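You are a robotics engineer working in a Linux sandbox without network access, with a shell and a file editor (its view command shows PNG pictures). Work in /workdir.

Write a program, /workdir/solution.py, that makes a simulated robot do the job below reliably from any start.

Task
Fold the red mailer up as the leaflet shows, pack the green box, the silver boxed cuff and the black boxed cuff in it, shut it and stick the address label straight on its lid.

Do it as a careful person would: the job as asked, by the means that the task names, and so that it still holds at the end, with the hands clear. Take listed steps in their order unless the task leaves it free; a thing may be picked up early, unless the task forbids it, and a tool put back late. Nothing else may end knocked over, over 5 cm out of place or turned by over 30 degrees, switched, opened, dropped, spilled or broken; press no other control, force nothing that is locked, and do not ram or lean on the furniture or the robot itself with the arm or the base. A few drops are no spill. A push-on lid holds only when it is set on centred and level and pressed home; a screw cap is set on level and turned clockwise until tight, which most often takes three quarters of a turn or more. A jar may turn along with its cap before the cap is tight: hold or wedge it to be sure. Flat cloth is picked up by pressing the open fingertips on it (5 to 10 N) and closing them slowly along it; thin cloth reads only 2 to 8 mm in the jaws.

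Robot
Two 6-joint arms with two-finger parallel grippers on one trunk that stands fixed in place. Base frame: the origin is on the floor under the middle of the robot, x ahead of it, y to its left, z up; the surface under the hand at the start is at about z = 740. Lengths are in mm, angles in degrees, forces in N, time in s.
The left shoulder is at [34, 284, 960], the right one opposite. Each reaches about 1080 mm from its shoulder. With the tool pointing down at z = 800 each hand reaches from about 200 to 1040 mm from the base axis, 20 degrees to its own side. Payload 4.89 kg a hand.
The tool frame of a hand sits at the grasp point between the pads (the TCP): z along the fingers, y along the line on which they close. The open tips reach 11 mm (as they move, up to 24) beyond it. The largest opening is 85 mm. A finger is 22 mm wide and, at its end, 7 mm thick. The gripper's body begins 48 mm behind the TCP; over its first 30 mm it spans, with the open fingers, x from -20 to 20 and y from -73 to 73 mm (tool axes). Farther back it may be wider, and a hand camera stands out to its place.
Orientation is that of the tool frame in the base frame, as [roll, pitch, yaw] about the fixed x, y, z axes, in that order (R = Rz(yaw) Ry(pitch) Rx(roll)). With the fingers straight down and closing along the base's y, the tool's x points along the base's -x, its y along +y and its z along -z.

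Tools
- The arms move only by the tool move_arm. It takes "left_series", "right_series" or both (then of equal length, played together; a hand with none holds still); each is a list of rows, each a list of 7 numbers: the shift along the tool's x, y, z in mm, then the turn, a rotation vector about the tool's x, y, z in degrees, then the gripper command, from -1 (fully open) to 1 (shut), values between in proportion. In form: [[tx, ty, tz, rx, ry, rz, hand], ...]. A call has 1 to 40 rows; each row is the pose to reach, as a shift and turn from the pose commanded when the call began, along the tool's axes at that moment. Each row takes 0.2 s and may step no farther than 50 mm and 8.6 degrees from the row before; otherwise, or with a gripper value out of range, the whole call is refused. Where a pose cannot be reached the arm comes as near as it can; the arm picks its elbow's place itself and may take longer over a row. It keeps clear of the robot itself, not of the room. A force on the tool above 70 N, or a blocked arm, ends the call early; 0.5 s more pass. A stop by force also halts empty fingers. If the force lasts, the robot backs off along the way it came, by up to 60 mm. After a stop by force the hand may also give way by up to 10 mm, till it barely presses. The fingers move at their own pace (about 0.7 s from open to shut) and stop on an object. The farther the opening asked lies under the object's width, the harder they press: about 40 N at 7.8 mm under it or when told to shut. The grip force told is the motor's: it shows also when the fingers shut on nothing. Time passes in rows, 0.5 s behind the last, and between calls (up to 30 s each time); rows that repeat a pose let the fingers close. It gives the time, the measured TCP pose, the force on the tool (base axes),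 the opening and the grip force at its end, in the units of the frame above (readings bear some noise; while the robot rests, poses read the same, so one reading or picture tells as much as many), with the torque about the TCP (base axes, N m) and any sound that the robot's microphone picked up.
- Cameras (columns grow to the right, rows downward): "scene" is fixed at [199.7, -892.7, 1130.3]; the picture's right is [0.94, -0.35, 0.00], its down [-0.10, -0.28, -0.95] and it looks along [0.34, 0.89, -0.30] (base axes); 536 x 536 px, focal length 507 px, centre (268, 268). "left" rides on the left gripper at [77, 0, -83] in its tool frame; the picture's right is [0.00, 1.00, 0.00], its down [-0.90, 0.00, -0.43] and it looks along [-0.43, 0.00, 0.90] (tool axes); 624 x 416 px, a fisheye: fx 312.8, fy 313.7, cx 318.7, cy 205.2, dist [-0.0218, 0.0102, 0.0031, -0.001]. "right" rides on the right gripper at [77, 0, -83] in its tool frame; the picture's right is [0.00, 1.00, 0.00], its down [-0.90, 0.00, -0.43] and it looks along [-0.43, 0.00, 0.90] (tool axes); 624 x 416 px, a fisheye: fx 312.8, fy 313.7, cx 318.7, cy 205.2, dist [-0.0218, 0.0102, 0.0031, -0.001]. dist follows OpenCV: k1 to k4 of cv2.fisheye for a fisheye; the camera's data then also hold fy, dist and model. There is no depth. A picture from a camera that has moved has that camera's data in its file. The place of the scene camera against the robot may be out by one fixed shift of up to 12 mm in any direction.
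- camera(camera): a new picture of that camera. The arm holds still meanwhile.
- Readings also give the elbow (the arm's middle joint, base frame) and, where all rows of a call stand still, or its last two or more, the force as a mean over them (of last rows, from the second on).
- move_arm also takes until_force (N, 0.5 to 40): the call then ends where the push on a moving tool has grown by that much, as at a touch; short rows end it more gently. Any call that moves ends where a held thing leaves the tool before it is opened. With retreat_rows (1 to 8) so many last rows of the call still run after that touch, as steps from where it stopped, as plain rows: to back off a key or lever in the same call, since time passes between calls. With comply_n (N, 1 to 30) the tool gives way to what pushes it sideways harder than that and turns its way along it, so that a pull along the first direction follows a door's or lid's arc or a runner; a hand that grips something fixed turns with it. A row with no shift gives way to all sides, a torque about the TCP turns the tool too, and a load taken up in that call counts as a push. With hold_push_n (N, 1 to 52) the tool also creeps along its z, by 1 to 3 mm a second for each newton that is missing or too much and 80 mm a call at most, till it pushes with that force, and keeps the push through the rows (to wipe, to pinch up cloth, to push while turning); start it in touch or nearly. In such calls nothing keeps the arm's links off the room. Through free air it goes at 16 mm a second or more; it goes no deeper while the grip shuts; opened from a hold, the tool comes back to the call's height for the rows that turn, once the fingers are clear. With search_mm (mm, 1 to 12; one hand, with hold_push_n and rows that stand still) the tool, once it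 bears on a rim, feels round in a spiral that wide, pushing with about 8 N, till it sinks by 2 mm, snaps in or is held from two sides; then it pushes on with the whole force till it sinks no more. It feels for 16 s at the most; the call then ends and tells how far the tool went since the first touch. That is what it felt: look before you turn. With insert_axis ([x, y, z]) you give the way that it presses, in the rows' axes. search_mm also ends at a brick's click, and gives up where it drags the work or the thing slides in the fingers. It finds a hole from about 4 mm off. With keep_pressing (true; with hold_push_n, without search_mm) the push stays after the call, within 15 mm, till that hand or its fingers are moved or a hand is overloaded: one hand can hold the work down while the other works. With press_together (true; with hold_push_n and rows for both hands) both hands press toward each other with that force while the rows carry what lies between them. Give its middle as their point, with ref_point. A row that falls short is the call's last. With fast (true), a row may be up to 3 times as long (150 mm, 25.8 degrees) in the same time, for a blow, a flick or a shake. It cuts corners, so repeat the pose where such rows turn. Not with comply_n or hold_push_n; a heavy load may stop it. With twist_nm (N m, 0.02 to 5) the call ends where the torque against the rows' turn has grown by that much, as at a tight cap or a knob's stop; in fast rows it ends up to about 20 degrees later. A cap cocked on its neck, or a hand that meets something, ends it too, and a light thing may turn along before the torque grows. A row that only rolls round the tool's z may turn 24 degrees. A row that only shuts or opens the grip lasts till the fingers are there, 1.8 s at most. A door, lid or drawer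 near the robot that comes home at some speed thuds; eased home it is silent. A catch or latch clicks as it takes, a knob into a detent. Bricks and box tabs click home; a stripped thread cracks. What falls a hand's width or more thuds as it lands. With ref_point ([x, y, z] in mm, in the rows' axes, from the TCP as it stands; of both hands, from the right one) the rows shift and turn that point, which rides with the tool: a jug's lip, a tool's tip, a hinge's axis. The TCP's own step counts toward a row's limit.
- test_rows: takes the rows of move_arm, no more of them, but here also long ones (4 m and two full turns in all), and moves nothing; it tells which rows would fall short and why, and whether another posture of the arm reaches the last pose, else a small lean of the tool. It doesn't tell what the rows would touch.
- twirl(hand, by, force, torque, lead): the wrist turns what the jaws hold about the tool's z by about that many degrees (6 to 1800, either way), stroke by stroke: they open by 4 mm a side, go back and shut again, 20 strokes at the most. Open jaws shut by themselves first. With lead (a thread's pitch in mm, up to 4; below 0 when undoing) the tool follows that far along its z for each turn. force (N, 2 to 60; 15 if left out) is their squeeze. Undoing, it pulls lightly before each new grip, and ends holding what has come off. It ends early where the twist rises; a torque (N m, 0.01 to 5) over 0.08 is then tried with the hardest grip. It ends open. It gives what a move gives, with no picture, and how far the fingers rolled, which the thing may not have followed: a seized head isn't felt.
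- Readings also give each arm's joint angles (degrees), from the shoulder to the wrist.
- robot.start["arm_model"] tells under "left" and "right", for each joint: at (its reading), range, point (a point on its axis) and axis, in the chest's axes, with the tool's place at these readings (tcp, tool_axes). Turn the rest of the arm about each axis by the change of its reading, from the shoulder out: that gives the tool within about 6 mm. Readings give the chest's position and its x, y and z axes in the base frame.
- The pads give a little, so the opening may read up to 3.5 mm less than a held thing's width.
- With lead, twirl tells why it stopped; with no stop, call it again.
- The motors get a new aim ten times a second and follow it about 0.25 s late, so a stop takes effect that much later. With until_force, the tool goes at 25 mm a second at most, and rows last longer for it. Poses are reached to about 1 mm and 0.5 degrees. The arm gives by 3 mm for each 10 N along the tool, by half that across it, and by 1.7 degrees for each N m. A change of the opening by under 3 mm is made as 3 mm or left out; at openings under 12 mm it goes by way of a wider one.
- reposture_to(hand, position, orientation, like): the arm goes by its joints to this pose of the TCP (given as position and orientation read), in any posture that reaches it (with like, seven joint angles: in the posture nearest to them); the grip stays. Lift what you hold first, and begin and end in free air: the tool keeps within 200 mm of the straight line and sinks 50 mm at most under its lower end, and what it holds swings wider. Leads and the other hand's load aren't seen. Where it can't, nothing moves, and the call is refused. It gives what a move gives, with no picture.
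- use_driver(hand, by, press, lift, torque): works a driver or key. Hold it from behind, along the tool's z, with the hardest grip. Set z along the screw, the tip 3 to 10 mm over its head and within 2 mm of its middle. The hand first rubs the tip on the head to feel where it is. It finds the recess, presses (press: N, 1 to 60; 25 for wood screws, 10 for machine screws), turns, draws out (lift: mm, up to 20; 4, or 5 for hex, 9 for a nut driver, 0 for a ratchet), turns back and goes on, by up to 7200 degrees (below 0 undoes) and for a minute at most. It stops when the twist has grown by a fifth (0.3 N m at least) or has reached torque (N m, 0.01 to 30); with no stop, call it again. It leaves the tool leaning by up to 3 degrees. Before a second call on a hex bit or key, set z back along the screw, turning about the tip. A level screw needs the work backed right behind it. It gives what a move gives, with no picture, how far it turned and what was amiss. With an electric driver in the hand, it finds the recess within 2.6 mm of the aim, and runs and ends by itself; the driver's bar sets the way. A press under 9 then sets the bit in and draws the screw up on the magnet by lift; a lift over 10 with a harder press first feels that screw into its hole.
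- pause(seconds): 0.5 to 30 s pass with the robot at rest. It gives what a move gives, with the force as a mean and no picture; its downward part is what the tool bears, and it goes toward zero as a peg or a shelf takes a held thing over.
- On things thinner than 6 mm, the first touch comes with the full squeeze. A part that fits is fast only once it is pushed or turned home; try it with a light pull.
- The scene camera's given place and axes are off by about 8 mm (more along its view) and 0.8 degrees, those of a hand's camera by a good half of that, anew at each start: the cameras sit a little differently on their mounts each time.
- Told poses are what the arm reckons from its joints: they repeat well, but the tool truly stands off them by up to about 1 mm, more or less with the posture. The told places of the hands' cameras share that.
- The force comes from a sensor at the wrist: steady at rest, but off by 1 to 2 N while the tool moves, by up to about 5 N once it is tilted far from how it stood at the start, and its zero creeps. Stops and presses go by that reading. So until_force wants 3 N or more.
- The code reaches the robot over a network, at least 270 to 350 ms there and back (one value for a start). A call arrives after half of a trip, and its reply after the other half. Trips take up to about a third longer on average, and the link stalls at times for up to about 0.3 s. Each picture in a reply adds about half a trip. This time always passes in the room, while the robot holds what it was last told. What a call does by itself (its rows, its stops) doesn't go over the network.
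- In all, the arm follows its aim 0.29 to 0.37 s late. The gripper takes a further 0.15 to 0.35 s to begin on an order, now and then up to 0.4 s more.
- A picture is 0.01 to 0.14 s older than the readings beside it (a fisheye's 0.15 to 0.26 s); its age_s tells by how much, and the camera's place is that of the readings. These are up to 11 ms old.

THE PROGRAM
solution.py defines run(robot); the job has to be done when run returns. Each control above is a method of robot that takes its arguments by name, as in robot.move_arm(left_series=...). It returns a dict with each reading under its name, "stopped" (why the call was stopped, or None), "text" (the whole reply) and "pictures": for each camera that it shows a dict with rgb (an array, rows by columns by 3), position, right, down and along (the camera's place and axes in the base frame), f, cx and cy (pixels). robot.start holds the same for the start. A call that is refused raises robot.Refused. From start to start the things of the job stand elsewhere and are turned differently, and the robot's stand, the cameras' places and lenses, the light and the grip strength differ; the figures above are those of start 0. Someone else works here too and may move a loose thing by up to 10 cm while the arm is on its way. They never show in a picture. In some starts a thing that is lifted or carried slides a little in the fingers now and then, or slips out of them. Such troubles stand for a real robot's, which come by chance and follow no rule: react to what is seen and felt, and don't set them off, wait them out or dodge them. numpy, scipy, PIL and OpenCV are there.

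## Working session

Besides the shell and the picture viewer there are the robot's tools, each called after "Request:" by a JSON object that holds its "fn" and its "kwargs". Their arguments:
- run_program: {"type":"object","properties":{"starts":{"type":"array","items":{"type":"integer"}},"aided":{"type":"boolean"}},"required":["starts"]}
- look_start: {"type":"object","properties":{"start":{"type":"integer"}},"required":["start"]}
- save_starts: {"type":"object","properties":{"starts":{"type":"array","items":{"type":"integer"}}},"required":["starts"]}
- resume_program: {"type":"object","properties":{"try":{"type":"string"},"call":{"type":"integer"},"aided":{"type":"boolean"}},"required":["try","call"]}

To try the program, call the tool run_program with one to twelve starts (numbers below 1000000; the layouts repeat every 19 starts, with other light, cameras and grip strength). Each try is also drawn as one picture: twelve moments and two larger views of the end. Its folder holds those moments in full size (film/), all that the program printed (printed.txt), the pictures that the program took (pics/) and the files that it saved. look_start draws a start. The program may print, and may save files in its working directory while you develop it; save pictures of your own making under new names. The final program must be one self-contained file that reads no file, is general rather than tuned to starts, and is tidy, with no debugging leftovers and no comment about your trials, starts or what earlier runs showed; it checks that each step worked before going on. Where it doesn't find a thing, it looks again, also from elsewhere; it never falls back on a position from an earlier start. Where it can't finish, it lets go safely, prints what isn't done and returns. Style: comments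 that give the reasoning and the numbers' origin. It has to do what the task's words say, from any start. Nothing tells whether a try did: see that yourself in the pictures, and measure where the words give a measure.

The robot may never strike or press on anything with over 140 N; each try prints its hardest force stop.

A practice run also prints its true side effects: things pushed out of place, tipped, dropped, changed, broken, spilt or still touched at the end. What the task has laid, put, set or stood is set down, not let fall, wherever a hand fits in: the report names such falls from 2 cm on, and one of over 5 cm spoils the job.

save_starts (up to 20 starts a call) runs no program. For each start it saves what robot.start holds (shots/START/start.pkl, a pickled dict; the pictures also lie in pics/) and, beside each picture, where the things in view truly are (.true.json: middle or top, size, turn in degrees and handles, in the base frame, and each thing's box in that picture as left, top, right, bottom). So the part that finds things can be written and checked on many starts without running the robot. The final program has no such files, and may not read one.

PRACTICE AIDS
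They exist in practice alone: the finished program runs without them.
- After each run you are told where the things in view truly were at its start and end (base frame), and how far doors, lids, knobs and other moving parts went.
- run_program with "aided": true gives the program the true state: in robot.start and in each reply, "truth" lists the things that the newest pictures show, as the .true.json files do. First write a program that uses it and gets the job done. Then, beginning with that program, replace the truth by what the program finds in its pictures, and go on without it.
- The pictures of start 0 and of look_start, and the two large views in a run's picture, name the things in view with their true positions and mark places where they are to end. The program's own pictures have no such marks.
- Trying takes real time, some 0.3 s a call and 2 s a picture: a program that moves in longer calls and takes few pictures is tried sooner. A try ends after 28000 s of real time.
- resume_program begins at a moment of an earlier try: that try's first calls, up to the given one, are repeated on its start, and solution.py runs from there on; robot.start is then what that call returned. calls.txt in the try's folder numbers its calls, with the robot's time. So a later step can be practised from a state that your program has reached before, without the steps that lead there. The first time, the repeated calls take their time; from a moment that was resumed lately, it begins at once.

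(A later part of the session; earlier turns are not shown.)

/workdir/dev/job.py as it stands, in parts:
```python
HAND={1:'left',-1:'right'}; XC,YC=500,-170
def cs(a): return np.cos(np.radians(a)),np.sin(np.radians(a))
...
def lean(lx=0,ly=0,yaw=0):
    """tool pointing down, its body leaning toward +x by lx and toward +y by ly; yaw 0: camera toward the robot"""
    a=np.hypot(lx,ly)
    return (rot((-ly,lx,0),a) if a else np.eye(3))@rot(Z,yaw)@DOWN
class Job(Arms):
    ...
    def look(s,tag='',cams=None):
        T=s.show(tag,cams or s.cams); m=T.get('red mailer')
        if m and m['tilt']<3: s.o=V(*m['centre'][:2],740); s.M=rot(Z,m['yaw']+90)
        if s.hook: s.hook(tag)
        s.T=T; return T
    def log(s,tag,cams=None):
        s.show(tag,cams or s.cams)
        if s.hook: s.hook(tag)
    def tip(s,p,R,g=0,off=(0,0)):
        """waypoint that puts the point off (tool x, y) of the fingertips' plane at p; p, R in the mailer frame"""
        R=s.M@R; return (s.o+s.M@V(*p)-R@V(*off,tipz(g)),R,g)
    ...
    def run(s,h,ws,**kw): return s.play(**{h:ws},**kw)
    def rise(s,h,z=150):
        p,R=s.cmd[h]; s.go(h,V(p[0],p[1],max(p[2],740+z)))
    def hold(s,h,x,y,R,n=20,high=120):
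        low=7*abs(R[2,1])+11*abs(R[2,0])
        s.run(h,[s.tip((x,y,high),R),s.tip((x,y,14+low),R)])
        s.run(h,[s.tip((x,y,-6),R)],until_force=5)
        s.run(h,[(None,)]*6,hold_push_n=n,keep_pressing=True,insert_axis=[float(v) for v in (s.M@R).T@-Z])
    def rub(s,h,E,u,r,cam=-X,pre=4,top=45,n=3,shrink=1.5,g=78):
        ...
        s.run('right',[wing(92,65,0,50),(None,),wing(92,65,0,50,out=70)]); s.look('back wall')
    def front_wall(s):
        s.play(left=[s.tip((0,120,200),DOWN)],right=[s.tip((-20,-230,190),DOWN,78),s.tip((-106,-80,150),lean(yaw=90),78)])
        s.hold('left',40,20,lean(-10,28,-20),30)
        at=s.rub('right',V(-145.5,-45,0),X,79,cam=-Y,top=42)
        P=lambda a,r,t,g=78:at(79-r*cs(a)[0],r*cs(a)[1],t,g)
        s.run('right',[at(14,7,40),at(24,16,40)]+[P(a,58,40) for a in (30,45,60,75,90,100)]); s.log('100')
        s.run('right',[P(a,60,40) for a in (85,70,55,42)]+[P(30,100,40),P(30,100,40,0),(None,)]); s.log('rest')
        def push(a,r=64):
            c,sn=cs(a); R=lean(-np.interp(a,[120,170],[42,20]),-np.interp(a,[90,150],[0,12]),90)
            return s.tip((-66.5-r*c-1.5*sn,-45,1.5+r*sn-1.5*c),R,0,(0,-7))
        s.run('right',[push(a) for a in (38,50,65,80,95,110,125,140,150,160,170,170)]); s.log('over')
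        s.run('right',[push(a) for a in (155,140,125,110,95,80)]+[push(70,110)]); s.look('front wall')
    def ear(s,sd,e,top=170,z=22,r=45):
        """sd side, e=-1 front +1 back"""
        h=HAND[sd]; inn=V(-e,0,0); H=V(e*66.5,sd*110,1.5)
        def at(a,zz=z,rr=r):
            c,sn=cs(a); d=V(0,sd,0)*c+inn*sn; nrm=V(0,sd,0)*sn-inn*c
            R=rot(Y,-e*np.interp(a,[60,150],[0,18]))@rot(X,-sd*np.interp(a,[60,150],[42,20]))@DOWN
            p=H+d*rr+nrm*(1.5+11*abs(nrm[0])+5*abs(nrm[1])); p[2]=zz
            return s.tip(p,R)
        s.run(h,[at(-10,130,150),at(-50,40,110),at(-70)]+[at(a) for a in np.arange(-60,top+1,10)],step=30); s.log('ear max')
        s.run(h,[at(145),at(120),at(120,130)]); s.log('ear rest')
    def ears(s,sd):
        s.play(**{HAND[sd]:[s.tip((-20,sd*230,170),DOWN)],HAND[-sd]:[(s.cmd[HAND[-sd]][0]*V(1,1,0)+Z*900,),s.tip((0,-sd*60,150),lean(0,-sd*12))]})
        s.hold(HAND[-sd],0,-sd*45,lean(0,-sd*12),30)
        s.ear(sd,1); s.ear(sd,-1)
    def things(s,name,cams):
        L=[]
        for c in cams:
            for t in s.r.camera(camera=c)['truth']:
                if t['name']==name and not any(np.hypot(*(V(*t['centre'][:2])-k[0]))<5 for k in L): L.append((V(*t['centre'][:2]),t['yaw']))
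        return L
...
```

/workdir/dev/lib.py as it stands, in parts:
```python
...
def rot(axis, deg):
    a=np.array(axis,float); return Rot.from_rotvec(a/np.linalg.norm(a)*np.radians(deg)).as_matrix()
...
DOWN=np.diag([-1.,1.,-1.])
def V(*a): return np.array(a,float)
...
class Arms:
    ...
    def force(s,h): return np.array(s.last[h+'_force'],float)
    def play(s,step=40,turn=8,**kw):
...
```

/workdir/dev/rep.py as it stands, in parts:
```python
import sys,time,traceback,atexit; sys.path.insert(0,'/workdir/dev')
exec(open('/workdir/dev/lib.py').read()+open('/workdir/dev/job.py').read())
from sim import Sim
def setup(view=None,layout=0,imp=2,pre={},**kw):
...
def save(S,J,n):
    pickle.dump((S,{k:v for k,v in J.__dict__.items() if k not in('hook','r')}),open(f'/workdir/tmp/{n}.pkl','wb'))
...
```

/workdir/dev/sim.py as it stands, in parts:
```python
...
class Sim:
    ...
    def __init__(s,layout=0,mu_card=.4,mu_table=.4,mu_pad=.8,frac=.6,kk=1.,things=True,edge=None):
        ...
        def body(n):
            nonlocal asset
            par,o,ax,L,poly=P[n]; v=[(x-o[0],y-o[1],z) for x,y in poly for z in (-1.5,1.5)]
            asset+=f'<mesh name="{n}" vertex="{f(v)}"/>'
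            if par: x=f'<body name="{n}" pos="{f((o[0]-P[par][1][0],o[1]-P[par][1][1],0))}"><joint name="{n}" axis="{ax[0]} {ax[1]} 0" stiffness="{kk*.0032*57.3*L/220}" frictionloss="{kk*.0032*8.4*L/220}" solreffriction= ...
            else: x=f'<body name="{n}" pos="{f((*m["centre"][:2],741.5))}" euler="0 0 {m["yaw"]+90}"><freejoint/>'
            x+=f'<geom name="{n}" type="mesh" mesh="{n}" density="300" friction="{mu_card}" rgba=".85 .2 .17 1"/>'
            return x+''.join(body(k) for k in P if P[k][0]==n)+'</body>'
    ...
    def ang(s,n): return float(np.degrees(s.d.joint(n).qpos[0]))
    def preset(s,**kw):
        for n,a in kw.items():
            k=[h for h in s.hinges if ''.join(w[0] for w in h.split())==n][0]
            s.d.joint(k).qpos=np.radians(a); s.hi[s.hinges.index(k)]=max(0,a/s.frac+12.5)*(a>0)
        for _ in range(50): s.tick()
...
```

View /workdir/tmp/a.png

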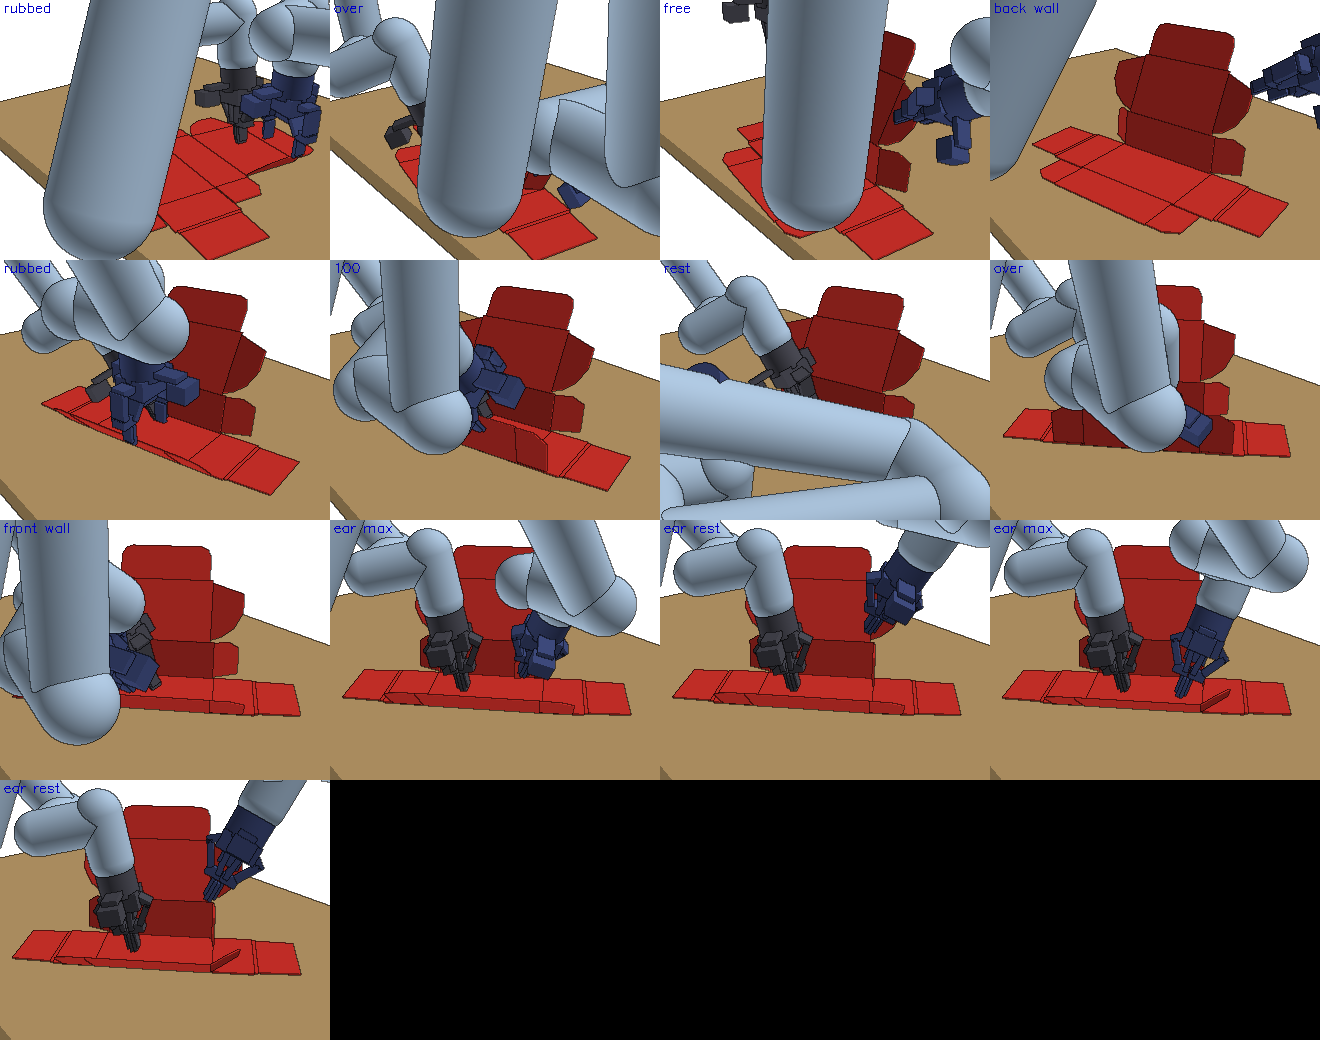

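```bash
cd /workdir && python3 - <<'E'
s=open('dev/job.py').read()
a=s.index("    def front_wall(s):"); b=s.index("    def ear(s")
s=s[:a]+'''    def front_wall(s):
        s.play(left=[s.tip((-60,130,200),DOWN,78),s.tip((-106,70,150),lean(yaw=-90),78)],right=[s.tip((-20,-230,190),DOWN),s.tip((0,-120,170),DOWN)])
        s.hold('right',36,-45,lean(-8,-6),30)
        at=s.rub('left',V(-145.5,65,0),X,79,cam=Y,top=42)
        P=lambda a,r,t,g=78:at(79-r*cs(a)[0],r*cs(a)[1],t,g)
        s.run('left',[at(14,7,40),at(24,16,40)]+[P(a,58,40) for a in (30,45,60,75,90,100)]); s.log('100')
        s.run('left',[P(a,60,40) for a in (85,70,55,42)]+[P(30,100,40),P(30,100,40,0),(None,)]); s.log('rest')
        def push(a,r=64):
            c,sn=cs(a); R=lean(-np.interp(a,[120,170],[42,25]),np.interp(a,[90,150],[0,15]),-90)
            return s.tip((-66.5-r*c-1.5*sn,60,1.5+r*sn-1.5*c),R,0,(0,7))
        s.run('left',[push(a) for a in (38,50,65,80,95,110,125,140,150,160,170,170)]); s.log('over')
        s.run('left',[push(a) for a in (155,140,125,110,95,80)]+[push(70,110)]); s.look('front wall')
'''+s[b:]
open('dev/job.py','w').write(s)
s=open('dev/sim.py').read()
s=s.replace('density="300"','density="220"')
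s=s.replace("s.hi[s.hinges.index(k)]=max(0,a/s.frac+12.5)*(a>0)","i=s.hinges.index(k); s.hi[i]=max(0,a/s.frac+12.5)*(a>0); s.back[i]=max(0,-a-8)")
s=s.replace("def preset(s,**kw):\n","def preset(s,at=None,**kw):\n        if at: s.d.qpos[:7]=[at[0]/1000,at[1]/1000,.7415,1,0,0,0]\n")
open('dev/sim.py','w').write(s)
E
cat > tmp/t.py <<'E'
exec(open('/workdir/dev/rep.py').read())
S,J=setup(dict(az=-150,el=30,at=(0,0,80),fov=560),layout=6,imp=4,pre=dict(at=(500,-170),bw=90,l=-27,lbe=-43,rbe=-43))
J.front_wall(); save(S,J,'fw'); J.ears(-1); J.ears(1); save(S,J,'ears')
E
time python3 tmp/t.py | cut -c1-220
```

```text
 | ([500.0, -170.0, 741.5], -90.0, 0) bw=85 lbe=-43 l=-27 rbe=-43 | F [0. 0. 0.] [0. 0. 0.]
   rub z0 0.7 d 3 [-143.3   65.1    0.9] [-4.7  0.4  0.3]
rubbed | ([501.9, -169.5, 741.5], -90.7, 0) bw=83 fw=44 lbe=-43 low=1 l=-25 rbe=-42 | F [-3.7 -0.2  0.7] [ 1.8  0.1 29.9]
       [('left pad-1/front wall', 4.0)]
100 | ([503.5, -168.9, 741.5], -91.4, 0) bw=83 fw=95 lbe=-42 low=1 l=-24 rbe=-42 | F [-4.7  0.1  3.8] [ 2.5  0.7 30.1]
       [('left pad-1/front wall', 4.7)]
rest | ([503.9, -168.8, 741.5], -91.7, 0) bw=82 fw=45 lbe=-42 low=1 l=-24 rbe=-42 | F [-0.  0. -0.] [ 0.6  0.2 30. ]
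over | ([505.0, -168.3, 741.4], -92.2, 0) bw=83 fw=165 lbe=-42 lfe=-77 l=-24 rbe=-42 rfe=-77 | F [-5.2 -0.3 25.7] [ 1.   0.3 30. ]
       [('floor/left front ear', 74.5), ('floor/right front ear', 74.5), ('left pad-1/front wall', 26.2)]
front wall | ([505.8, -168.2, 741.5], -92.6, 0) bw=82 fw=90 lbe=-42 lfe=-38 low=1 l=-24 rbe=-42 rfe=-38 | F [-0. -0.  0.] [ 0.7  0.1 29.7]
ear max | ([501.5, -170.8, 741.5], -93.7, 0) bw=82 fw=87 lbe=-41 lfe=-37 l=-31 rbe=169 rfe=-39 rlw=114 row=2 | F [ 3.   6.5 30. ] [ -7.5 -16.   12.5]
       [('right camera/front wall', 11.7), ('right camera/right front ear', 1.9), ('right plug/right lid wing', 5.4), ('right pad1/right back ear', 0.7), ('right pad-1/right back ear', 3.5)]
   notes [('touch right knuckle1/right back ear', 35.0), ('touch right follower1/right back ear', 13.2), ('touch right camera/front wall', 11.7), ('touch right camera/right front ear', 9.2)]
ear rest | ([501.5, -170.9, 741.6], -93.7, 0) bw=82 fw=82 lbe=-41 lfe=-37 l=-23 rbe=90 rfe=-38 rlw=59 row=2 | F [ 0.6  1.2 30.1] [-0.  -0.   0.1]
   notes [('touch right camera/front wall', 4.1), ('touch right plug/right lid wing', 3.6), ('touch right camera/right front ear', 2.8)]
ear max | ([511.8, -163.5, 741.6], -88.1, 0) bw=82 fw=81 lbe=-41 lfe=-36 l=-20 rbe=90 rfe=180 rlw=59 row=2 | F [-2.1  1.3 30.1] [ 6.8 -1.7  1.9]
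       [('right pad-1/front wall', 0.9), ('right pad-1/right front ear', 6.0)]
   notes [('touch right follower1/right front ear', 34.2)]
ear rest | ([511.7, -163.5, 741.6], -88.2, 0) bw=82 fw=82 lbe=-41 lfe=-36 l=-20 rbe=90 rfe=97 rlw=59 row=2 | F [-0.5  0.3 29.9] [ 0.  -0.   0.1]
ear max | ([513.1, -158.6, 741.5], -89.6, 0) bw=74 fw=84 lbe=160 lfe=-44 llw=55 low=1 l=-21 rbe=90 rfe=78 rlw=59 | F [-4.4  9.9 12.4] [ 1.4 -3.4 30. ]
       [('left camera/front wall', 9.3), ('left camera/left front ear', 5.3), ('right link-1/right front ear', 0.6), ('left pad-1/left back ear', 2.9)]
   notes [('touch left camera/left front ear', 11.4), ('touch left camera/front wall', 9.3), ('touch left plug/left lid wing', 6.1), ('touch right link-1/right front ear', 2.0)]
ear rest | ([513.0, -158.6, 741.6], -89.6, 0) bw=69 fw=82 lbe=83 lfe=-38 llw=55 low=2 l=-22 rbe=90 rfe=79 rlw=59 | F [-0.   0.   0.1] [ 0.3 -0.2 30.3]
       [('right link-1/right front ear', 0.2)]
   notes [('touch left camera/left front ear', 9.3), ('touch right link-1/right front ear', 1.3)]
ear max | ([516.3, -162.5, 741.6], -91.6, 0) bw=78 fw=74 lbe=83 lfe=175 llw=55 low=2 l=-21 rbe=90 rfe=83 rlw=59 | F [3.6 1.1 1.9] [-0.7 -0.7 29.8]
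       [('left pad1/left front ear', 3.9)]
   notes [('touch left knuckle-1/left front ear', 34.1), ('touch left follower-1/left front ear', 10.2), ('touch left follower1/left front ear', 6.2), ('touch right link-1/right front ear', 4.2)]
ear rest | ([516.2, -162.5, 741.6], -91.6, 0) bw=78 fw=74 lbe=83 lfe=94 llw=55 low=2 l=-21 rbe=90 rfe=83 rlw=59 | F [0.  0.  0.1] [-0.  -0.1 30.3]
       [('right link-1/right front ear', 1.0)]
   notes [('touch right link-1/right front ear', 1.0)]
   notes []
real	0m20.047s
user	0m20.197s
sys	0m0.031s
```

View /workdir/tmp/a.png

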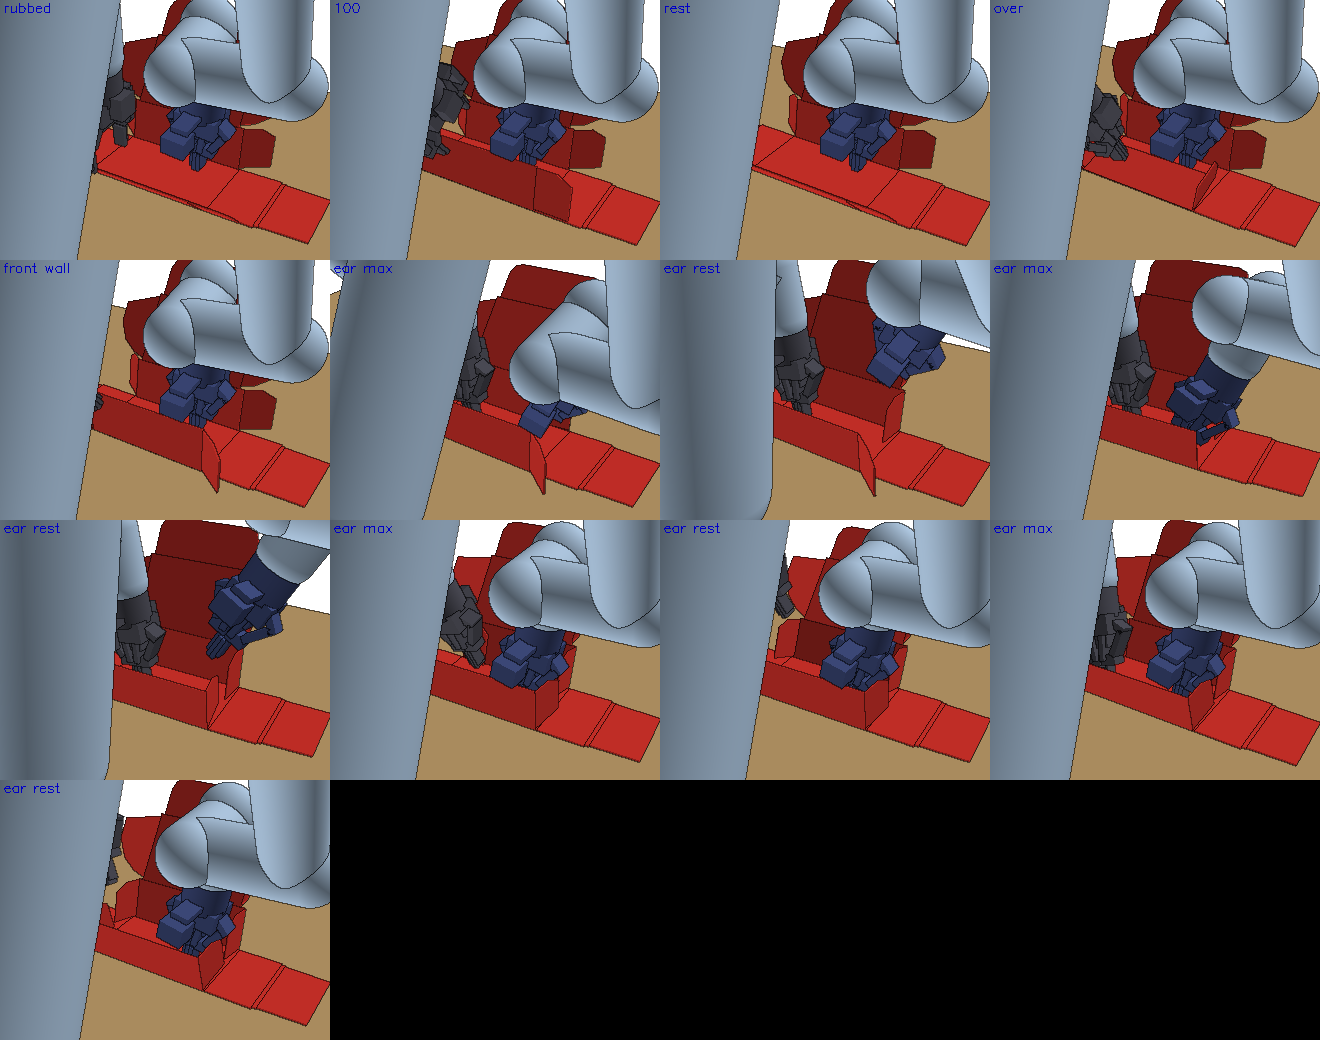

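```bash
cd /workdir && python3 - <<'E'
s=open('dev/job.py').read()
a=s.index("    def ear(s"); b=s.index("    def things(")
s=s[:a]+'''    def ear(s,sd,e,top=170,z=24,r=47):
        """sd side, e=-1 front +1 back"""
        h=HAND[sd]; inn=V(-e,0,0); H=V(e*66.5,sd*110,1.5)
        def at(a,zz=z,rr=r):
            c,sn=cs(a); d=V(0,sd,0)*c+inn*sn; nrm=V(0,sd,0)*sn-inn*c
            R=lean(-e*np.interp(a,[60,130,170],[0,10,11]),sd*np.interp(a,[0,45,90,130,170],[55 if e>0 else 45,46,36,24,10]))
            p=H+d*rr+nrm*(1.5+11*abs(nrm[0])+5*abs(nrm[1])); p[2]=zz
            return s.tip(p,R)
        s.run(h,[at(-10,110,150),at(-35,30,120),at(-62,z,70),at(-58,z,52)]); s.log('in')
        s.run(h,[at(a) for a in np.arange(-50,91,10)],step=30); s.log('90')
        s.run(h,[at(a) for a in np.arange(100,top+1,10)],step=30); s.log('ear max')
        s.run(h,[at(150),at(130),at(105),at(80),at(70,z,55),at(70,110,90)]); s.log('ear rest')
    def hold_floor(s,sd):
        """the hand of the far side holds the floor while side sd is worked"""
        h,o=HAND[sd],HAND[-sd]; R=lean(0,-sd*8,sd*90)
        s.rise(h,150); s.rise(o,150)
        s.play(**{h:[s.tip((-20,sd*230,150),DOWN)],o:[s.tip((-5,-sd*75,130),R)]})
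        s.hold(o,0,-sd*55,R,30)
    def ears(s,sd):
        s.hold_floor(sd); s.ear(sd,1); s.ear(sd,-1)
    def true_walls(s,sd):
        h=HAND[sd]; R=lean(-12,sd*10)
        f=lambda x,z:s.tip((x,sd*75,z),R,0,(-11,0))
        s.run(h,[f(-100,120),f(-100,45),f(-61,45),f(-100,45),f(-100,120)]); s.log('front')
        R=lean(18,sd*55); b=lambda x,y,z:s.tip((x,sd*y,z),R,0,(11,0))
        s.run(h,[b(60,260,130),b(100,230,50),b(95,95,42),b(60,95,42),b(95,95,42),b(100,230,50),b(60,260,130)]); s.log('back')
    def two(s,sd,yo,zo,tilt,g):
        return s.tip((XR,sd*yo,zo),lean(0,sd*tilt),g,(0,sd*g/2))
    def upper(s,sd,y,z,tilt,g):
        return s.tip((XR,sd*y,z),lean(0,sd*tilt),g,(0,-sd*(g/2+3.5)))
    def side(s,sd):
        h=HAND[sd]; log=s.log
        at=s.rub(h,V(XR,sd*277,0),-sd*Y,80,top=40)
        s.run(h,[at(14,7,40),at(26,18,40)]); log('under')
        P=lambda a,r,t,g=78:at(164-r*cs(a)[0],r*cs(a)[1],t,g)
        s.run(h,[P(20,135,40),P(35,130,40),P(50,125,35),P(65,122,35),P(80,120,35),P(95,118,35),P(106,113,35,45)]); log('over')
        s.run(h,[P(95,118,35,45),P(85,122,35),P(65,130,35),P(50,150,35),P(45,190,40)]); log('free')
        u=lambda a,r,t,g=66:s.upper(sd,113+r*cs(a)[0],r*cs(a)[1],t,g)
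        s.run(h,[u(40,165,45),u(45,125,45),u(60,118,45),u(75,116,45)]); log('75')
        s.run(h,[u(90,115,45),u(105,113,45)]); log('105')
        s.run(h,[s.two(sd,117,60,42,64)]); log('two')
    def roll(s,sd):
        h=HAND[sd]; two=lambda *a:s.two(sd,*a); log=s.log
        for t,g,z in ((25,58,62),(12,52,58),(4,46,52),(0,38,46),(0,24,40),(0,13,34)):
            s.run(h,[two(116,z,t,g)]); log(f'{t} {g}')
            if s.force(h)[2]>30: return False
        s.run(h,[two(116,19,0,13)]); log('low')
        s.run(h,[(None,)]*6,hold_push_n=25); log('25')
        r=s.run(h,[(None,None,5)]*2); log('shut')
        r=s.run(h,[(None,)]*10,hold_push_n=50); print('click' in r['text']); log('50')
        s.run(h,[two(120,30,0,24),two(120,100,0,24)]); log('out')
'''+s[b:]
s=s.replace("XC,YC=500,-170","XC,YC=500,-170; XR=0")
open('dev/job.py','w').write(s)
E
cat > tmp/t.py <<'E'
exec(open('/workdir/dev/rep.py').read())
S,J=setup(dict(az=-100,el=30,at=(0,0,80),fov=560),layout=6,imp=4,pre=dict(at=(500,-170),bw=93,l=-27,lbe=-43,rbe=-43,fw=91,lfe=-39,rfe=-39))
J.ears(1); J.ears(-1); J.true_walls(-1); save(S,J,'ears')
E
time python3 tmp/t.py | cut -c1-220
```

```text
 | ([500.0, -170.0, 741.5], -90.0, 0) bw=89 fw=91 lbe=-43 lfe=-39 l=-27 rbe=-43 rfe=-39 | F [0. 0. 0.] [0. 0. 0.]
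in | ([499.7, -170.6, 741.5], -89.9, 0) bw=90 fw=90 lbe=-42 lfe=-39 low=2 l=-26 rbe=-43 rfe=-39 | F [6.6 7.7 3.7] [-1.  -1.2 30. ]
       [('left pad1/left back ear', 2.9), ('left pad-1/left back ear', 1.7), ('left follower-1/left back ear', 8.4)]
   notes [('touch left follower-1/left back ear', 8.4)]
90 | ([499.1, -170.9, 741.6], -89.5, 0) bw=90 fw=90 lbe=89 lfe=-39 low=3 l=-25 rbe=-43 rfe=-39 | F [-0.   1.6  1.1] [-0.4 -0.6 30.1]
       [('left pad-1/left back ear', 2.1)]
   notes [('touch left follower-1/left back ear', 8.8)]
ear max | ([499.6, -171.3, 741.6], -89.8, 0) bw=83 fw=90 lbe=166 lfe=-39 low=3 l=-23 rbe=-43 rfe=-39 | F [-2.6  1.2  2. ] [ 0.7 -1.5 30. ]
       [('left pad-1/left back ear', 3.2)]
ear rest | ([499.7, -171.2, 741.6], -89.9, 0) bw=83 fw=89 lbe=91 lfe=-39 low=2 l=-22 rbe=-43 rfe=-39 | F [-0.  0.  0.] [ 0.3 -0.3 30. ]
in | ([499.8, -171.2, 741.6], -89.9, 0) bw=83 fw=89 lbe=91 lfe=-35 low=2 l=-22 rbe=-43 rfe=-39 | F [ 0. -0. -0.] [ 0.1 -0.1 29.9]
90 | ([500.2, -171.2, 741.6], -90.2, 0) bw=83 fw=90 lbe=91 lfe=89 low=3 l=-22 rbe=-43 rfe=-39 | F [0.  1.6 1.1] [ 0.5 -0.5 30. ]
       [('left pad-1/left front ear', 1.6)]
   notes [('touch left follower-1/left front ear', 0.8)]
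ear max | ([500.0, -171.6, 741.6], -90.1, 0) bw=83 fw=82 lbe=91 lfe=165 low=3 l=-22 rbe=-43 rfe=-39 | F [2.5 1.  2.1] [-0.3 -1.2 30. ]
       [('left pad-1/left front ear', 3.1)]
ear rest | ([499.9, -171.5, 741.6], -90.0, 0) bw=83 fw=82 lbe=91 lfe=91 low=2 l=-22 rbe=-43 rfe=-38 | F [0. 0. 0.] [-0.1 -0.2 30. ]
in | ([496.6, -169.2, 741.6], -91.7, 0) bw=85 fw=82 lbe=91 lfe=91 low=1 l=-23 rbe=-49 rfe=-38 row=2 | F [-5.7  7.2 29.8] [ 11.1 -10.6   8. ]
       [('right pad1/right back ear', 11.0), ('right follower1/right back ear', 13.5)]
   notes [('touch right follower1/right back ear', 13.5)]
90 | ([495.4, -168.7, 741.6], -92.5, 0) bw=87 fw=82 lbe=91 lfe=91 l=-22 rbe=90 rfe=-38 row=2 | F [-0.7  1.3 30. ] [ 0.5 -3.4  1.7]
       [('right pad1/right back ear', 3.0)]
   notes [('touch right follower1/right back ear', 13.7)]
ear max | ([496.1, -168.3, 741.6], -92.2, 0) bw=81 fw=82 lbe=91 lfe=91 l=-22 rbe=173 rfe=-38 row=2 | F [ 0.9  1.8 30. ] [-2.6 -1.   2.1]
       [('right pad1/right back ear', 2.8)]
ear rest | ([496.3, -168.4, 741.6], -92.0, 0) bw=81 fw=82 lbe=91 lfe=91 l=-22 rbe=96 rfe=-38 row=2 | F [ 0.3  0.3 30. ] [-0. -0.  0.]
in | ([501.3, -165.5, 741.5], -89.6, 0) bw=82 fw=88 lbe=91 lfe=91 l=-21 rbe=96 rfe=-44 row=2 | F [ 7.3  9.6 30.4] [-14.5 -15.7  13. ]
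       [('right pad1/right front ear', 13.1), ('right follower1/right front ear', 20.6), ('right pad-1/right front ear', 0.8)]
   notes [('touch right follower1/right front ear', 20.6)]
90 | ([502.6, -164.9, 741.6], -88.7, 0) bw=84 fw=88 lbe=91 lfe=91 l=-20 rbe=96 rfe=85 row=2 | F [ 0.7  1.1 30. ] [-0.  -1.8  1.2]
       [('right pad1/right front ear', 1.7)]
   notes [('touch right follower1/right front ear', 19.9)]
ear max | ([502.2, -164.6, 741.5], -88.9, 0) bw=84 fw=82 lbe=91 lfe=91 l=-20 rbe=96 rfe=170 row=3 | F [-0.6  1.3 29.6] [ 2.8 -1.   1.8]
       [('right pad1/right front ear', 3.2)]
ear rest | ([502.1, -164.7, 741.6], -88.9, 0) bw=84 fw=82 lbe=91 lfe=91 l=-20 rbe=96 rfe=94 row=2 | F [-0.1  0.2 30. ] [ 0. -0.  0.]
front | ([502.2, -164.7, 741.6], -88.9, 0) bw=84 fw=82 lbe=91 lfe=91 l=-20 rbe=96 rfe=94 row=2 | F [ 0.   0.1 30. ] [-0.  -0.   0.1]
back | ([502.1, -164.7, 741.5], -88.9, 0) bw=91 fw=82 lbe=91 lfe=91 l=-22 rbe=96 rfe=94 rlw=1 row=2 | F [-0.   0.1 30. ] [-0. -0.  0.]
   notes []
real	0m15.643s
user	0m15.620s
sys	0m0.080s
```

```bash
cd /workdir && python3 - <<'E'
s=open('dev/job.py').read()
a=s.index("            R=lean(-e*np.interp(a,[60,130,170]"); b=s.index("    def hold_floor(")
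s=s[:a]+'''            if e>0: R=lean(*V(np.interp(a,[-20,40,130,170],[12,0,-10,-11]),sd*np.interp(a,[0,45,90,130,170],[53,46,36,24,10])))
            else: R=lean(*V(np.interp(a,[0,50,130,170],[-14,0,10,11]),sd*np.interp(a,[-20,50,90,130,170],[0,34,36,24,10])))
            R=rot(Z,sd*e*np.clip(a,-45,0))@R; n=R.T@nrm
            p=H+d*rr+nrm*(1.5+11*abs(n[0])+7*abs(n[1])); p[2]=zz
            return s.tip(p,R)
        s.run(h,([at(-10,110,150),at(-45,40,130),at(-62,z,70)] if e>0 else [at(-20,110,100),at(-64,100,52)])+[at(-62,z,52)]); s.log('in')
        s.run(h,[at(a) for a in np.arange(-50,91,10)],step=30); s.log('90')
        s.run(h,[at(a) for a in np.arange(100,top+1,10)],step=30); s.log('ear max')
        s.run(h,[at(150),at(130),at(105),at(80),at(70,z,55),at(70,110,90)]); s.log('ear rest')
'''+s[b:]
s=s.replace("f(-61,45),","f(-72,45),f(-63,45),f(-63,45),f(-72,45),").replace("b(60,95,42),","b(72,95,42),b(63,95,42),b(63,95,42),b(72,95,42),")
open('dev/job.py','w').write(s)
E
time python3 tmp/t.py | cut -c1-220 | grep -v "^       \["
```

```text
 | ([500.0, -170.0, 741.5], -90.0, 0) bw=89 fw=91 lbe=-43 lfe=-39 l=-27 rbe=-43 rfe=-39 | F [0. 0. 0.] [0. 0. 0.]
in | ([500.1, -170.3, 741.6], -90.1, 0) bw=88 fw=91 lbe=-43 lfe=-39 low=2 l=-26 rbe=-43 rfe=-39 | F [-0. -0. -0.] [ 0.1  0.  30. ]
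90 | ([499.8, -170.4, 741.6], -89.9, 0) bw=90 fw=90 lbe=89 lfe=-39 low=3 l=-25 rbe=-43 rfe=-39 | F [-0.   1.7  1.1] [-0.3 -0.4 30.1]
ear max | ([500.3, -170.8, 741.6], -90.1, 0) bw=83 fw=90 lbe=165 lfe=-39 low=3 l=-23 rbe=-43 rfe=-39 | F [-2.6  1.2  2.1] [ 0.7 -1.4 29.9]
ear rest | ([500.4, -170.7, 741.6], -90.2, 0) bw=83 fw=90 lbe=91 lfe=-39 low=2 l=-22 rbe=-43 rfe=-39 | F [-0.  0.  0.] [ 0.3 -0.3 30. ]
in | ([500.4, -170.7, 741.6], -90.2, 0) bw=83 fw=90 lbe=91 lfe=-39 low=2 l=-22 rbe=-43 rfe=-39 | F [ 0.   0.  -0.1] [ 0.1 -0.1 30. ]
90 | ([500.9, -170.8, 741.6], -90.5, 0) bw=83 fw=89 lbe=91 lfe=89 low=3 l=-22 rbe=-43 rfe=-39 | F [0.  1.6 1.1] [ 0.5 -0.5 29.9]
ear max | ([500.7, -171.1, 741.6], -90.4, 0) bw=83 fw=82 lbe=91 lfe=166 low=3 l=-22 rbe=-43 rfe=-39 | F [2.5 1.  2. ] [-0.3 -1.2 30.1]
ear rest | ([500.7, -171.0, 741.6], -90.4, 0) bw=83 fw=82 lbe=91 lfe=92 low=2 l=-22 rbe=-43 rfe=-38 | F [0. 0. 0.] [-0.1 -0.2 29.9]
in | ([500.8, -170.6, 741.6], -90.3, 0) bw=83 fw=82 lbe=91 lfe=92 l=-22 rbe=-43 rfe=-38 row=2 | F [ 0.1  0.  30. ] [-0.  0. -0.]
90 | ([500.4, -170.5, 741.6], -90.5, 0) bw=86 fw=82 lbe=91 lfe=92 l=-22 rbe=90 rfe=-38 row=3 | F [-0.3  0.5 29.9] [-0.1 -1.8  1.1]
ear max | ([500.9, -170.1, 741.6], -90.2, 0) bw=85 fw=82 lbe=91 lfe=92 l=-21 rbe=167 rfe=-38 row=2 | F [ 0.7  1.6 30.1] [-2.4 -1.1  2.1]
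ear rest | ([501.1, -170.2, 741.6], -90.1, 0) bw=85 fw=82 lbe=91 lfe=92 l=-21 rbe=92 rfe=-38 row=2 | F [ 0.3  0.3 30. ] [-0. -0.  0.]
in | ([501.1, -170.2, 741.6], -90.1, 0) bw=85 fw=82 lbe=91 lfe=92 l=-21 rbe=92 rfe=-38 row=2 | F [ 0.1  0.1 30. ] [ 0.  -0.  -0.1]
90 | ([501.7, -170.1, 741.6], -89.8, 0) bw=85 fw=89 lbe=91 lfe=92 l=-21 rbe=92 rfe=90 row=3 | F [ 0.5  0.5 30. ] [-0.  -1.7  1.2]
   notes [('touch right knuckle1/right front ear', 1.3), ('touch right follower1/right front ear', 1.0)]
ear max | ([501.4, -169.8, 741.6], -89.9, 0) bw=85 fw=83 lbe=91 lfe=92 l=-21 rbe=92 rfe=169 row=3 | F [-0.4  1.1 30. ] [ 2.5 -0.9  1.8]
ear rest | ([501.3, -169.8, 741.6], -90.0, 0) bw=85 fw=82 lbe=91 lfe=92 l=-21 rbe=92 rfe=93 row=2 | F [-0.1  0.2 29.9] [ 0. -0.  0.]
front | ([501.6, -169.8, 741.6], -89.8, 0) bw=85 fw=91 lbe=91 lfe=92 l=-21 rbe=92 rfe=93 row=2 | F [ 0.2  0.1 30. ] [-0.  -0.   0.1]
back | ([499.6, -169.6, 741.6], -91.0, 0) bw=91 fw=90 lbe=91 lfe=91 l=-20 rbe=92 rfe=93 rlw=4 row=2 | F [-0.6  0.3 30. ] [-0. -0.  0.]
   notes []
real	0m16.161s
user	0m16.263s
sys	0m0.067s
```

```bash
cd /workdir; ls; ls dev tmp | head -100; cat dev/lib.py
```

```text
dev
pics
runs
shots
solution.py
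start0
tmp
dev:
base0.py
cam.py
job.py
job_old.py
kin.py
lib.py
rep.py
sim.py
tile.py
top.py

tmp:
a.png
b.png
bw.pkl
e.py
ears.pkl
fw.pkl
scenes0.png
scenes1.png
t.py
import numpy as np, cv2, pickle, json
from scipy.spatial.transform import Rotation as Rot
np.set_printoptions(precision=1,suppress=True,linewidth=200)
def rpy(o): return Rot.from_euler('xyz', o, degrees=True).as_matrix()
def rot(axis, deg):
    a=np.array(axis,float); return Rot.from_rotvec(a/np.linalg.norm(a)*np.radians(deg)).as_matrix()
X,Y,Z=np.eye(3)
DOWN=np.diag([-1.,1.,-1.])
def V(*a): return np.array(a,float)
def frame(z,y):
    z=np.array(z,float); z/=np.linalg.norm(z); y=np.array(y,float); y=y-z*(y@z); y/=np.linalg.norm(y)
    return np.column_stack([np.cross(y,z),y,z])
def gcmd(gap): return float(np.clip(1-2*gap/85,-1,1))
class Arms:
    def __init__(s,robot):
        s.r=robot; s.last=robot.start; s.cmd={}; s.gap={}
        for h in ('left','right'):
            s.cmd[h]=s.pose(h); g=s.last[h+'_finger_gap']; s.gap[h]=0 if g<4 else min(85,g)
    def pose(s,h): return np.array(s.last[h+'_position'],float), rpy(s.last[h+'_orientation'])
    def force(s,h): return np.array(s.last[h+'_force'],float)
    def play(s,step=40,turn=8,**kw):
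        W={h:kw.pop(h) for h in ('left','right') if h in kw}
        n=max(len(w) for w in W.values())
        cur={h:(*s.cmd[h],s.gap[h]) for h in W}; rows={h:[] for h in W}
        for i in range(n):
            nxt={}; m=1
            for h in W:
                w=W[h][min(i,len(W[h])-1)]; w=tuple(w)+(None,)*(3-len(w))
                nxt[h]=tuple(c if v is None else v for c,v in zip(cur[h],w))
                m=max(m,np.ceil(np.linalg.norm(nxt[h][0]-cur[h][0])/step-1e-6),np.ceil(np.degrees(Rot.from_matrix(cur[h][1].T@nxt[h][1]).magnitude())/turn-1e-6))
            for h in W:
                (p0,R0,g0),(p1,R1,g1)=cur[h],nxt[h]; rv=Rot.from_matrix(R0.T@R1).as_rotvec()
                for k in range(1,int(m)+1):
                    rows[h].append((p0+(p1-p0)*k/m,R0@Rot.from_rotvec(rv*k/m).as_matrix(),g0+(g1-g0)*k/m))
            cur=nxt
        N=len(next(iter(rows.values())))
        for a in range(0,N,40):
            args={}
            for h in W:
                p0,R0=s.cmd[h]
                args[h+'_series']=[[*map(float,R0.T@(p-p0)),*map(float,Rot.from_matrix(R0.T@R).as_rotvec(degrees=True)),gcmd(g)] for p,R,g in rows[h][a:a+40]]
            s.last=s.r.move_arm(**args,**kw)
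            for h in W:
                p,R,g=rows[h][a:a+40][-1]; s.gap[h]=g
                s.cmd[h]=s.pose(h) if s.last['stopped'] or 'hold_push_n' in kw else (p,R)
            if s.last['stopped']:
                if 'as much as was asked' not in s.last['stopped']: raise RuntimeError(s.last['stopped'])
                break
        return s.last
    def go(s,h,p=None,R=None,g=None,**kw):
        return s.play(**{h:[(None if p is None else np.array(p,float),R,g)]},**kw)
    def truth(s,cams=('scene',)):
        T={}
        for c in cams:
            for t in s.r.camera(camera=c).get('truth',[]): T[t['name'].replace('red mailer ','')]=t
        return T
    def show(s,tag='',cams=('scene',)):
        T=s.truth(cams); m=T.get('red mailer')
        ab=lambda n:''.join(w[0] for w in n.split())
        print(tag,'|',m and (m['centre'],m['yaw'],m['tilt']),' '.join(f"{ab(n)}={t['now']:.0f}" for n,t in sorted(T.items()) if 'now' in t and abs(t['now'])>.5),'| F',s.force('left'),s.force('right'))
        return T
def tipz(gap): return 11-44+np.sqrt(57.5**2-(37-(85.4-gap)/2)**2)
```

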